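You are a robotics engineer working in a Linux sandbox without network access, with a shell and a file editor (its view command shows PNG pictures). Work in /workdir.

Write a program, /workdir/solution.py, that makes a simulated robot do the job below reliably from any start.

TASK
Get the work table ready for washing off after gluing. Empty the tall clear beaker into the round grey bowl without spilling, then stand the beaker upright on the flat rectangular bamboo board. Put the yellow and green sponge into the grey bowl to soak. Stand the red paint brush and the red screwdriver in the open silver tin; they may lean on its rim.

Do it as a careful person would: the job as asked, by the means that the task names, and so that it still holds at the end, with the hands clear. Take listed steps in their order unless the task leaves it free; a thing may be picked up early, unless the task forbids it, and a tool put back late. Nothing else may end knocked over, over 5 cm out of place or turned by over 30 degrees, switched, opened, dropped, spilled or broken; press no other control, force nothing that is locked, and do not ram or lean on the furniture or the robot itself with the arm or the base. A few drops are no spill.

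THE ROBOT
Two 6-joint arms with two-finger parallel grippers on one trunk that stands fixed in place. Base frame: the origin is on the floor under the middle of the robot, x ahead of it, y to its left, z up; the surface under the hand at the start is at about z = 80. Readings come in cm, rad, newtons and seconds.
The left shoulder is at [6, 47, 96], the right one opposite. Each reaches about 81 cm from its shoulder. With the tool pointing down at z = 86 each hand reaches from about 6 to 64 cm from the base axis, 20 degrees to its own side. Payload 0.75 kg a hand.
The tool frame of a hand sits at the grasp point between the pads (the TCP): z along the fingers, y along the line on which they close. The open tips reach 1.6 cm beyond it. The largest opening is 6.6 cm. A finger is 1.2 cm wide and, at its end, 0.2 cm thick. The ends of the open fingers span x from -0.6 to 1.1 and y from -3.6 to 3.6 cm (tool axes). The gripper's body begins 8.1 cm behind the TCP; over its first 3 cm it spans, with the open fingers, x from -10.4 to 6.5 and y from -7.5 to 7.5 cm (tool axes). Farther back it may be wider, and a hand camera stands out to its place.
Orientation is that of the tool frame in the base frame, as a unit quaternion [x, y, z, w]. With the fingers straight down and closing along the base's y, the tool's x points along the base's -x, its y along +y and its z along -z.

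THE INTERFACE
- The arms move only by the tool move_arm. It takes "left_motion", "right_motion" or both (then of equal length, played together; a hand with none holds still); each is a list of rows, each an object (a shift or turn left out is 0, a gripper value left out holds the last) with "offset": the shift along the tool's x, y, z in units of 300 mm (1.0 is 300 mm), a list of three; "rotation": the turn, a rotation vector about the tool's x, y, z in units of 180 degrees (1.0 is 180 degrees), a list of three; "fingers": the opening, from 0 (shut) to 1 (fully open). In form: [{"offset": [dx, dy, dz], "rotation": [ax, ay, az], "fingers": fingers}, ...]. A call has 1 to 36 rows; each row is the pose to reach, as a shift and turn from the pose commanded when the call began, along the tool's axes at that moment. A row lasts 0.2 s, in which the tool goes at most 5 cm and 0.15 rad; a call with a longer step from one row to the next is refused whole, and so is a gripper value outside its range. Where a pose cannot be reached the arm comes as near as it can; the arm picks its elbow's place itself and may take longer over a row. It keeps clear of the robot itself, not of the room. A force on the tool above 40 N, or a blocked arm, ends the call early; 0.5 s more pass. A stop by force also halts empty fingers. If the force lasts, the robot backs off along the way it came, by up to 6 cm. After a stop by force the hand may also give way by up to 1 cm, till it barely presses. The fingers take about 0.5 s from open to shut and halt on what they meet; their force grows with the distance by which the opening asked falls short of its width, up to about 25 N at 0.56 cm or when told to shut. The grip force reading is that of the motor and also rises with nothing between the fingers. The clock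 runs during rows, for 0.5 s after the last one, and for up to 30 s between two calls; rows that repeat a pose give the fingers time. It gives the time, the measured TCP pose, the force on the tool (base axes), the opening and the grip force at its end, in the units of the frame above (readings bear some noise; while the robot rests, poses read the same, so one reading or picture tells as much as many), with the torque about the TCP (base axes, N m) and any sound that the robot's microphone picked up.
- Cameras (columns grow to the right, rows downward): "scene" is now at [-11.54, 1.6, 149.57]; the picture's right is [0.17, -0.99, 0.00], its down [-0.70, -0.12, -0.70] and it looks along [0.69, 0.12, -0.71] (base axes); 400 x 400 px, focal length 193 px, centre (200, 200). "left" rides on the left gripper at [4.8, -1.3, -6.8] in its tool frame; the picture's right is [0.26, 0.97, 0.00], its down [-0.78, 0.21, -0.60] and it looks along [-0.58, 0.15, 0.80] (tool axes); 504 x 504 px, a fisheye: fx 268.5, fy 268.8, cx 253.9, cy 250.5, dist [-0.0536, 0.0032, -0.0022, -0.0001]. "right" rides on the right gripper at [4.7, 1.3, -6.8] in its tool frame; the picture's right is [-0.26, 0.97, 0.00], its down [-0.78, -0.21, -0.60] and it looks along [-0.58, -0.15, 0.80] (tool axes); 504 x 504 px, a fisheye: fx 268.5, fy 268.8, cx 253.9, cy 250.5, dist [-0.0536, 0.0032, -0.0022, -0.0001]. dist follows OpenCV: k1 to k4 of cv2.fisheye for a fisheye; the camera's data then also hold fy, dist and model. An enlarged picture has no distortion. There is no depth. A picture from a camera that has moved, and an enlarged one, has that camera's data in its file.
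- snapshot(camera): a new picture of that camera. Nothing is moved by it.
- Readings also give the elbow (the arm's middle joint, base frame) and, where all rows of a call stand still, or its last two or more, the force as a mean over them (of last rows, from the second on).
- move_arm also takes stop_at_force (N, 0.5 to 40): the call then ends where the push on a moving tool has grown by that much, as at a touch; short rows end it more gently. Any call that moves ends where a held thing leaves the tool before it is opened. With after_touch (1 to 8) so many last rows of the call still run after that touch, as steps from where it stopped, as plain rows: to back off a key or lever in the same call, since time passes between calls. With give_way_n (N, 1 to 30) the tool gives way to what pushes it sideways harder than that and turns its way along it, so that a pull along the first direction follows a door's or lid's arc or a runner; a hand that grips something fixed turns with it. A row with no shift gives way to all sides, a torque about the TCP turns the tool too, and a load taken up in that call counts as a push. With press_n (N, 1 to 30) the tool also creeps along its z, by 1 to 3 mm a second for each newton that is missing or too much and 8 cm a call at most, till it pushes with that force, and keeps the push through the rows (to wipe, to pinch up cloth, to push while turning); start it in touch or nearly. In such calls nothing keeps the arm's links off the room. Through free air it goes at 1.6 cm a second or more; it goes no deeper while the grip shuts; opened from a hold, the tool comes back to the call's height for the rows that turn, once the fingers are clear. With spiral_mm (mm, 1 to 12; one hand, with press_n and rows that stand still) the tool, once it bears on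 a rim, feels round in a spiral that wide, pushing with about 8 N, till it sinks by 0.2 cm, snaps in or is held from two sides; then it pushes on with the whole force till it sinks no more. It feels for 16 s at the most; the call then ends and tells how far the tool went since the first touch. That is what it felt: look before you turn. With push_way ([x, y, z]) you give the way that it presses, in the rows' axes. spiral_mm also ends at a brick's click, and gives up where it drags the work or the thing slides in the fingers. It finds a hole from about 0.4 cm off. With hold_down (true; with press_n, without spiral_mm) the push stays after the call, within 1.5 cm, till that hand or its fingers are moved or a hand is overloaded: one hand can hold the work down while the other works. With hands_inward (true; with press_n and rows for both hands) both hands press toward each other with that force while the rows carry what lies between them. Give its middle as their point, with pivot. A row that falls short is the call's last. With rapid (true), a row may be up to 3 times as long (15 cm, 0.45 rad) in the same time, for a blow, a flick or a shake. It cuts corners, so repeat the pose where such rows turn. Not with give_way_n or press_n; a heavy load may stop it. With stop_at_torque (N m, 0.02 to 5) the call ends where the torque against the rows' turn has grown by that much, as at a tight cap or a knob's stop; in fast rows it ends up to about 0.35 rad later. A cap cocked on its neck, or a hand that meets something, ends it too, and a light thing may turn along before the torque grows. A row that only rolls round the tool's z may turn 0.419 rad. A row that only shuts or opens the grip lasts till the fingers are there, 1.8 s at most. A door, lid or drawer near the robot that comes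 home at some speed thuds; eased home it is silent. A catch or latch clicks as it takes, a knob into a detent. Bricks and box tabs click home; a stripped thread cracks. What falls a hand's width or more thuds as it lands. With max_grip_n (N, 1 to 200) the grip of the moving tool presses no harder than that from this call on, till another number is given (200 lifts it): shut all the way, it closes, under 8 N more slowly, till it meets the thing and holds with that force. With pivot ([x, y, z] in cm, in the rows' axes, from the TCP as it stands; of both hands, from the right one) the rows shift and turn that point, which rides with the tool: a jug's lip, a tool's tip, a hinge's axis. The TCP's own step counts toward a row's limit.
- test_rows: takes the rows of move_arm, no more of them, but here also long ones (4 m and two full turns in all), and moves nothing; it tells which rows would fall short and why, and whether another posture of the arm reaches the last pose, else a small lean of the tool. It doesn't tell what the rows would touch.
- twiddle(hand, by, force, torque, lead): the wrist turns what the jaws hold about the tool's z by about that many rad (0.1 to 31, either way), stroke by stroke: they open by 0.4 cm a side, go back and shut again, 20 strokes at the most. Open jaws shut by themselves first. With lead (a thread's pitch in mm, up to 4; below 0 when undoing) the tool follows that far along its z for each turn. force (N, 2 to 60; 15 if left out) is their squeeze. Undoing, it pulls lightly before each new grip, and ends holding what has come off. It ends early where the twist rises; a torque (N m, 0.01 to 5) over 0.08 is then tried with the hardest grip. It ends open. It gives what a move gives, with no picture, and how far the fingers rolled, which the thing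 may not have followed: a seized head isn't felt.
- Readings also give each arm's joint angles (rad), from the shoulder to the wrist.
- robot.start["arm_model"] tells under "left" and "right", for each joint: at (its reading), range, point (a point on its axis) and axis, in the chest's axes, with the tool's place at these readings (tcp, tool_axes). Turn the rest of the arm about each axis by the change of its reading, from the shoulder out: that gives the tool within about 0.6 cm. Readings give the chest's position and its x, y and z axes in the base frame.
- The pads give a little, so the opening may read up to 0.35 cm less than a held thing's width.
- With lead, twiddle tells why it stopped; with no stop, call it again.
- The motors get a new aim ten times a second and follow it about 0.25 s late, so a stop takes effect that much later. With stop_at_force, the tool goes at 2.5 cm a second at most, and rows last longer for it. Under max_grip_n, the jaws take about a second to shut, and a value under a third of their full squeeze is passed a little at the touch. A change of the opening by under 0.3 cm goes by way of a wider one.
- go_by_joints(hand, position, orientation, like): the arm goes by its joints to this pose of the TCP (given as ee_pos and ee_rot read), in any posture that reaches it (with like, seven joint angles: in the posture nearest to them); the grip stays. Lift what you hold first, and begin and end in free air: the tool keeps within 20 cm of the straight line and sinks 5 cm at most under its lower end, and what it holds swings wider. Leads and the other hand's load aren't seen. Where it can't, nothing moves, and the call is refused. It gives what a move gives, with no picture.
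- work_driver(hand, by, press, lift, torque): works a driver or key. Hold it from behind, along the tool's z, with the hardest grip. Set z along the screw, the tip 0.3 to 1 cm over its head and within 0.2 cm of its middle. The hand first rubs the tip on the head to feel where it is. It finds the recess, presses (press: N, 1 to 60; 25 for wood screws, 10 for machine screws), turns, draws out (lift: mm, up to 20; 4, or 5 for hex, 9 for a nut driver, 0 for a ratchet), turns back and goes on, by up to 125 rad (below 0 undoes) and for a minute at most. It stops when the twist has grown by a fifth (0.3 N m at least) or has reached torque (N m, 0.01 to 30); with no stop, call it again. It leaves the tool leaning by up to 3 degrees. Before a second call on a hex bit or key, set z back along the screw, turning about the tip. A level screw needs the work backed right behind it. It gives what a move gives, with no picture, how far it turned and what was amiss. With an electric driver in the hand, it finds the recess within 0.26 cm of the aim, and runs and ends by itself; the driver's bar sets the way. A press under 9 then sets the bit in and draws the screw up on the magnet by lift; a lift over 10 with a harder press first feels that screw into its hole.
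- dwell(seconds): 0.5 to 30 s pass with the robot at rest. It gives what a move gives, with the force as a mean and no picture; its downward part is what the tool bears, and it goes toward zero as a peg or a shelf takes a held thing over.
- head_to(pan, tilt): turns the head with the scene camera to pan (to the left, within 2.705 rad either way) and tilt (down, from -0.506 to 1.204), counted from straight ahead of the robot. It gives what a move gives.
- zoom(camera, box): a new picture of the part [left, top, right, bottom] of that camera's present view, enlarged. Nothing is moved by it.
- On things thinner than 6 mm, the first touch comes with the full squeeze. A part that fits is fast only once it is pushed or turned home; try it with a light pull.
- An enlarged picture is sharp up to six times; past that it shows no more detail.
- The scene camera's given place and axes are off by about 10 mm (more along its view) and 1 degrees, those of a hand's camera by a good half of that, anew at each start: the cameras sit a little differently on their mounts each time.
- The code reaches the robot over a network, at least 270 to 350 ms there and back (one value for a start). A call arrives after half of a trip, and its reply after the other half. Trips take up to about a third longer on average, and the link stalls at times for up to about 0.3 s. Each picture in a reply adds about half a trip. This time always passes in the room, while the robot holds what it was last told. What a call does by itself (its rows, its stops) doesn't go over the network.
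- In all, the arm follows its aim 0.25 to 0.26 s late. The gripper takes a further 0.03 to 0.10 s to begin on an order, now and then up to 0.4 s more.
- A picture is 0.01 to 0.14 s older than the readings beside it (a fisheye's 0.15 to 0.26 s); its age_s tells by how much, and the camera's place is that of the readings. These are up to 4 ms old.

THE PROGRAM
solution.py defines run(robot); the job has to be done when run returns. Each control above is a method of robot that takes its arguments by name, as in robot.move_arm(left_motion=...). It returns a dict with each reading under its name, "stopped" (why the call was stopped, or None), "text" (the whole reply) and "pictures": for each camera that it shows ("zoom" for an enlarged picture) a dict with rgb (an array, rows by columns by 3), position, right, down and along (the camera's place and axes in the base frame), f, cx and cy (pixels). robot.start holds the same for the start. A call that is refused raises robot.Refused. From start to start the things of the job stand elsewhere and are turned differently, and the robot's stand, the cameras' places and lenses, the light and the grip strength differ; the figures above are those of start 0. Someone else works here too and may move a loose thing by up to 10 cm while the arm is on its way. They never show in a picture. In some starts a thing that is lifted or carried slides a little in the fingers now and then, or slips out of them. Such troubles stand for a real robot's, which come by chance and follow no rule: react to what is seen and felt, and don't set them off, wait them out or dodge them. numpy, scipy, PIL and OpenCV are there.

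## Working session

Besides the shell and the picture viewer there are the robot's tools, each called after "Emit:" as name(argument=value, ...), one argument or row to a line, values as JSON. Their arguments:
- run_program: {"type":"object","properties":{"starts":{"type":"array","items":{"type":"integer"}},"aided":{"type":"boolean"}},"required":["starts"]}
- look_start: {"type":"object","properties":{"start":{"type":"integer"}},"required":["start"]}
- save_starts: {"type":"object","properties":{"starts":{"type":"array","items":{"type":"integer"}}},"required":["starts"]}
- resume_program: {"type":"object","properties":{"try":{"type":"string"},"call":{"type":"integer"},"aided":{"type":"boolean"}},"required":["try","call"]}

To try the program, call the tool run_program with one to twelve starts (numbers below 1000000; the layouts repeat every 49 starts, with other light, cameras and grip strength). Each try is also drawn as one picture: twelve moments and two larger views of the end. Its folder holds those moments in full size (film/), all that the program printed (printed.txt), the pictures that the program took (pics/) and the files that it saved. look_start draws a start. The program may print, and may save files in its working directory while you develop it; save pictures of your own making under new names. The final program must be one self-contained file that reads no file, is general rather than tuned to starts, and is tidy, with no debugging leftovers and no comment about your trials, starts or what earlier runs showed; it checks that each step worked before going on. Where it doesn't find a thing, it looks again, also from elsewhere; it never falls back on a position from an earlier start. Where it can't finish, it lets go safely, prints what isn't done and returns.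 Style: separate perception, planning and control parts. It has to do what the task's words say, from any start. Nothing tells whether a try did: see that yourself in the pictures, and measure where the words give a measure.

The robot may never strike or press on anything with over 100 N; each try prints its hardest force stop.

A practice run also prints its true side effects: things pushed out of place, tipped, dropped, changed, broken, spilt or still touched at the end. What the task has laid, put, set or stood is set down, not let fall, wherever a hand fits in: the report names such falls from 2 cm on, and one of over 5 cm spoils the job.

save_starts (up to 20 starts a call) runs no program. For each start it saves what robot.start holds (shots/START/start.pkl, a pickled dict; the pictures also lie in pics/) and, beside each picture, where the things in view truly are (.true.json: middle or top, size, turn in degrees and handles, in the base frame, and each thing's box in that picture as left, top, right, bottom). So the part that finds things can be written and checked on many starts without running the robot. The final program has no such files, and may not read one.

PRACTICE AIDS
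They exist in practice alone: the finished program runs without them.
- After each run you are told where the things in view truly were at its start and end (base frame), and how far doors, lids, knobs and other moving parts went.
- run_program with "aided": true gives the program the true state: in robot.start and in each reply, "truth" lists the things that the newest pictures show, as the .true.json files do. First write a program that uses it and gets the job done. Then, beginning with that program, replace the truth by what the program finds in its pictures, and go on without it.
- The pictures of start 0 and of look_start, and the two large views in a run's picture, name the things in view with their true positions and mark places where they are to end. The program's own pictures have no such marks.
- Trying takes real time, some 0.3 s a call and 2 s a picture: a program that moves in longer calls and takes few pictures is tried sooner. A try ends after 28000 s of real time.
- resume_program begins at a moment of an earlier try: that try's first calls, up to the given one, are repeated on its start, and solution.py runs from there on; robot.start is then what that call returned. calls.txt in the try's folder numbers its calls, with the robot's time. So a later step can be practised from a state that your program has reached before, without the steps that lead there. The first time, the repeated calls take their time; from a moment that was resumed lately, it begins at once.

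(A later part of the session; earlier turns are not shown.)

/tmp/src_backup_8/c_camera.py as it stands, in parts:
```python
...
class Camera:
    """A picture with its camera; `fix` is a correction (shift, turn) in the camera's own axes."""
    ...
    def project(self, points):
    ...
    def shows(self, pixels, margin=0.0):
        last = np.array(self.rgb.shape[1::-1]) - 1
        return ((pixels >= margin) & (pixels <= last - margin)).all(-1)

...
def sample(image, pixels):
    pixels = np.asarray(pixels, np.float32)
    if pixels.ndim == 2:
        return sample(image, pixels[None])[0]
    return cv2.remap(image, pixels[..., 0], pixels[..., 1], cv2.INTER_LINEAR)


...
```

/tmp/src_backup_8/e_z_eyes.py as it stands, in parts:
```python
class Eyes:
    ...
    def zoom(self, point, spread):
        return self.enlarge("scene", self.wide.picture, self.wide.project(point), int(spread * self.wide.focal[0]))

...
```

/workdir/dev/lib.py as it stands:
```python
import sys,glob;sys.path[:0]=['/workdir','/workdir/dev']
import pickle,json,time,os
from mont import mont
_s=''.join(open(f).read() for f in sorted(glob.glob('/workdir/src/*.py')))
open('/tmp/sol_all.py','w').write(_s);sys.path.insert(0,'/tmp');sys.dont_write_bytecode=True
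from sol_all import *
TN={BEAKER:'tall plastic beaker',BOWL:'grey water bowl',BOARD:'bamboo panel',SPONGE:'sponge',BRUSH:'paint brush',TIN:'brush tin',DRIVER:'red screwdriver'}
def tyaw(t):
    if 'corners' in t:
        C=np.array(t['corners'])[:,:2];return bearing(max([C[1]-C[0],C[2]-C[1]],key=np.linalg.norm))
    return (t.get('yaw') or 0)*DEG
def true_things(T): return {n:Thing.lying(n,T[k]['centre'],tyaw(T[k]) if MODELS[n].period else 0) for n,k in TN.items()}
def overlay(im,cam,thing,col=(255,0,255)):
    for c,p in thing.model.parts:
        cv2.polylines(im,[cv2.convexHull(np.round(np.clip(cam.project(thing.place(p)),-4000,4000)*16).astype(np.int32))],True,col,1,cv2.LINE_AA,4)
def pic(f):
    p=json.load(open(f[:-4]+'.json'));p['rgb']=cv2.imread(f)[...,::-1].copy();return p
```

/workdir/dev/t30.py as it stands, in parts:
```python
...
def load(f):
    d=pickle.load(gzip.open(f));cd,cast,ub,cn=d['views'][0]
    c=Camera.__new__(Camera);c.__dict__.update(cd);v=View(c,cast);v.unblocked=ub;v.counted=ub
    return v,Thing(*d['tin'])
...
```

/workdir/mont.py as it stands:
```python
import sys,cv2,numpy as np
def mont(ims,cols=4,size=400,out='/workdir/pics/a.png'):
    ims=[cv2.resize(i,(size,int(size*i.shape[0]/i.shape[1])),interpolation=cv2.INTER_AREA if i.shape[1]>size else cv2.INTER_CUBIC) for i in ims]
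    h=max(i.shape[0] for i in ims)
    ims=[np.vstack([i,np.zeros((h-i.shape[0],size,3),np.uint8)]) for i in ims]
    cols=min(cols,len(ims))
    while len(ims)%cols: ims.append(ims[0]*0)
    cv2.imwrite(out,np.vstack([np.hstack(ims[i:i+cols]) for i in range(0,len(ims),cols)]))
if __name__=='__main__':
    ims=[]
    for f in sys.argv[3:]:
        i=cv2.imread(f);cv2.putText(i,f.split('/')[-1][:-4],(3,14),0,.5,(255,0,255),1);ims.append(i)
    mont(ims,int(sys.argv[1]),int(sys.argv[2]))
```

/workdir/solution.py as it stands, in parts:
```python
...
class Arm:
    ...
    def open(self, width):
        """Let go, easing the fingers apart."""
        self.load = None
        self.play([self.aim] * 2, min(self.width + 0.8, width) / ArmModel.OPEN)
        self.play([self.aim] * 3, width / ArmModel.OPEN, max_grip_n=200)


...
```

View /workdir/pics/a.png

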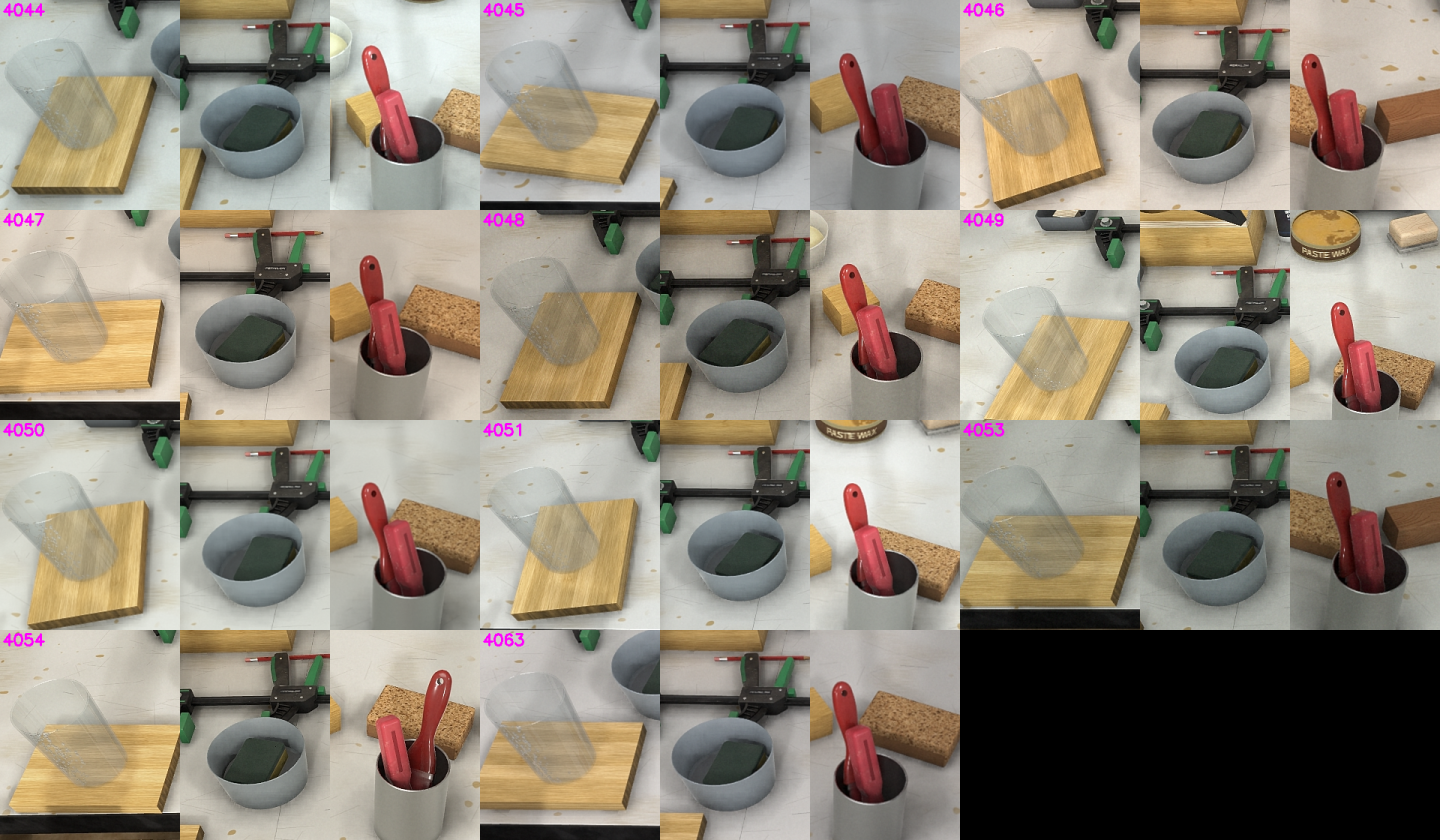

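View /workdir/pics/b.png

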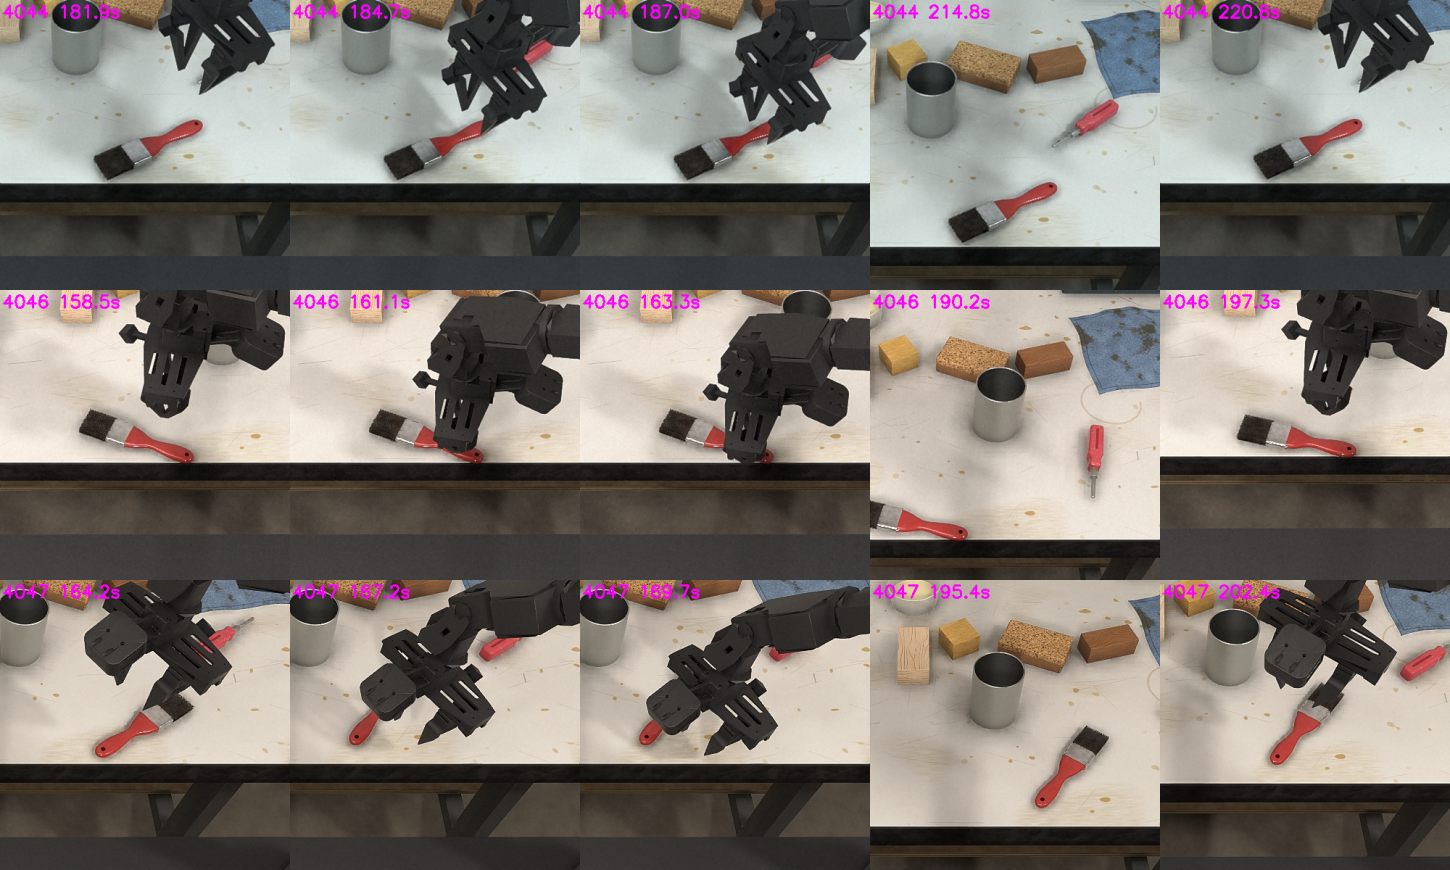

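```bash
cd /workdir; python3 - <<'E'
import glob,cv2,json,sys,numpy as np
sys.path.insert(0,'dev')
from lib import *
for r,p in (('runs/062_start4047',[31.3,62.7,84.4]),('runs/060_start3245',[31.3,62.7,84.4]),('runs/061_start4028',[31.3,62.7,84.4])):
    out=[];ref=None
    for f in sorted(glob.glob(r+'/pics/*zoom.png')):
        q=pic(f)
        if q['position'][0]>0: continue
        c=Camera(q)
        g=np.dstack([*np.meshgrid(np.arange(-3,4,.1)+p[0],np.arange(-4,3,.1)+p[1],indexing='ij'),np.full((70,70),p[2])])
        px=c.project(g)
        if not c.shows(px).all(): continue
        im=sample(q['rgb'].mean(2).astype(np.float32),px)
        if ref is None: ref=im
        w=np.eye(2,3,dtype=np.float32)
        try: cc,w=cv2.findTransformECC(ref,im,w,cv2.MOTION_TRANSLATION);out.append('%s cc%.2f dx%.2f dy%.2f'%(f[-12:-9],cc,w[1,2]*.1,w[0,2]*.1))
        except cv2.error: out.append(f[-12:-9]+' ?')
    print(r,out)
E
grep -h -A6 '"front parallel clamp handle"' runs/*/pics/*.true.json shots/*/pics/*.true.json 2>/dev/null | head -0
python3 mont.py 4 380 runs/062_start4047/film/0[0-3]*.png
```

```text
runs/062_start4047 []
runs/060_start3245 []
runs/061_start4028 []
```

View /workdir/pics/a.png

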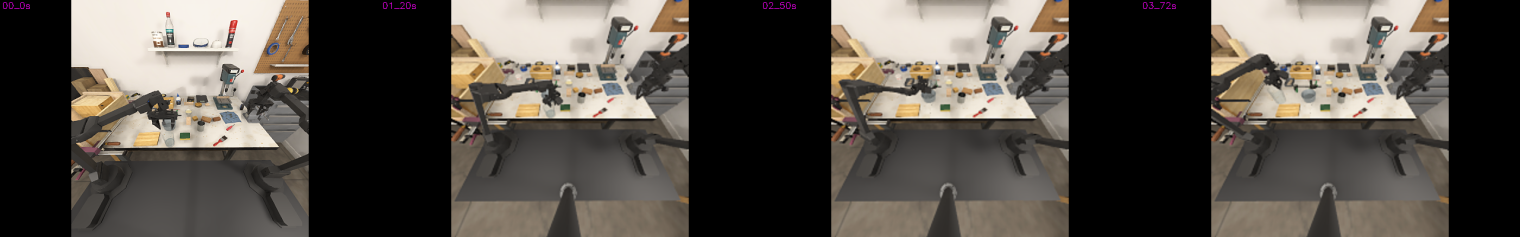

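Emit:
save_starts(
  starts=[4047,4096,4145,4194,4243,4292,4341,4390],
)

```text
shots/4047: start.pkl, pics/000_scene.true.json, pics/000_right.true.json, pics/000_left.true.json
shots/4096: start.pkl, pics/000_scene.true.json, pics/000_right.true.json, pics/000_left.true.json
shots/4145: start.pkl, pics/000_scene.true.json, pics/000_right.true.json, pics/000_left.true.json
shots/4194: start.pkl, pics/000_scene.true.json, pics/000_right.true.json, pics/000_left.true.json
shots/4243: start.pkl, pics/000_scene.true.json, pics/000_right.true.json, pics/000_left.true.json
shots/4292: start.pkl, pics/000_scene.true.json, pics/000_right.true.json, pics/000_left.true.json
shots/4341: start.pkl, pics/000_scene.true.json, pics/000_right.true.json, pics/000_left.true.json
shots/4390: start.pkl, pics/000_scene.true.json, pics/000_right.true.json, pics/000_left.true.json
```

```bash
cd /workdir; python3 - <<'E'
import glob,json
for f in sorted(glob.glob('shots/*/pics/*.true.json')):
    s=int(f.split('/')[1])
    if s%49 in (29,11):
        for t in json.load(open(f))['things']:
            if 'parallel' in t['name'] or 'long trigger' in t['name']: print(s,s%49,t['name'],t.get('centre'))
E
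md5sum solution.py
```

```text
d50dd64bb9ac3de7d97bcb7658130f9c  solution.py
```

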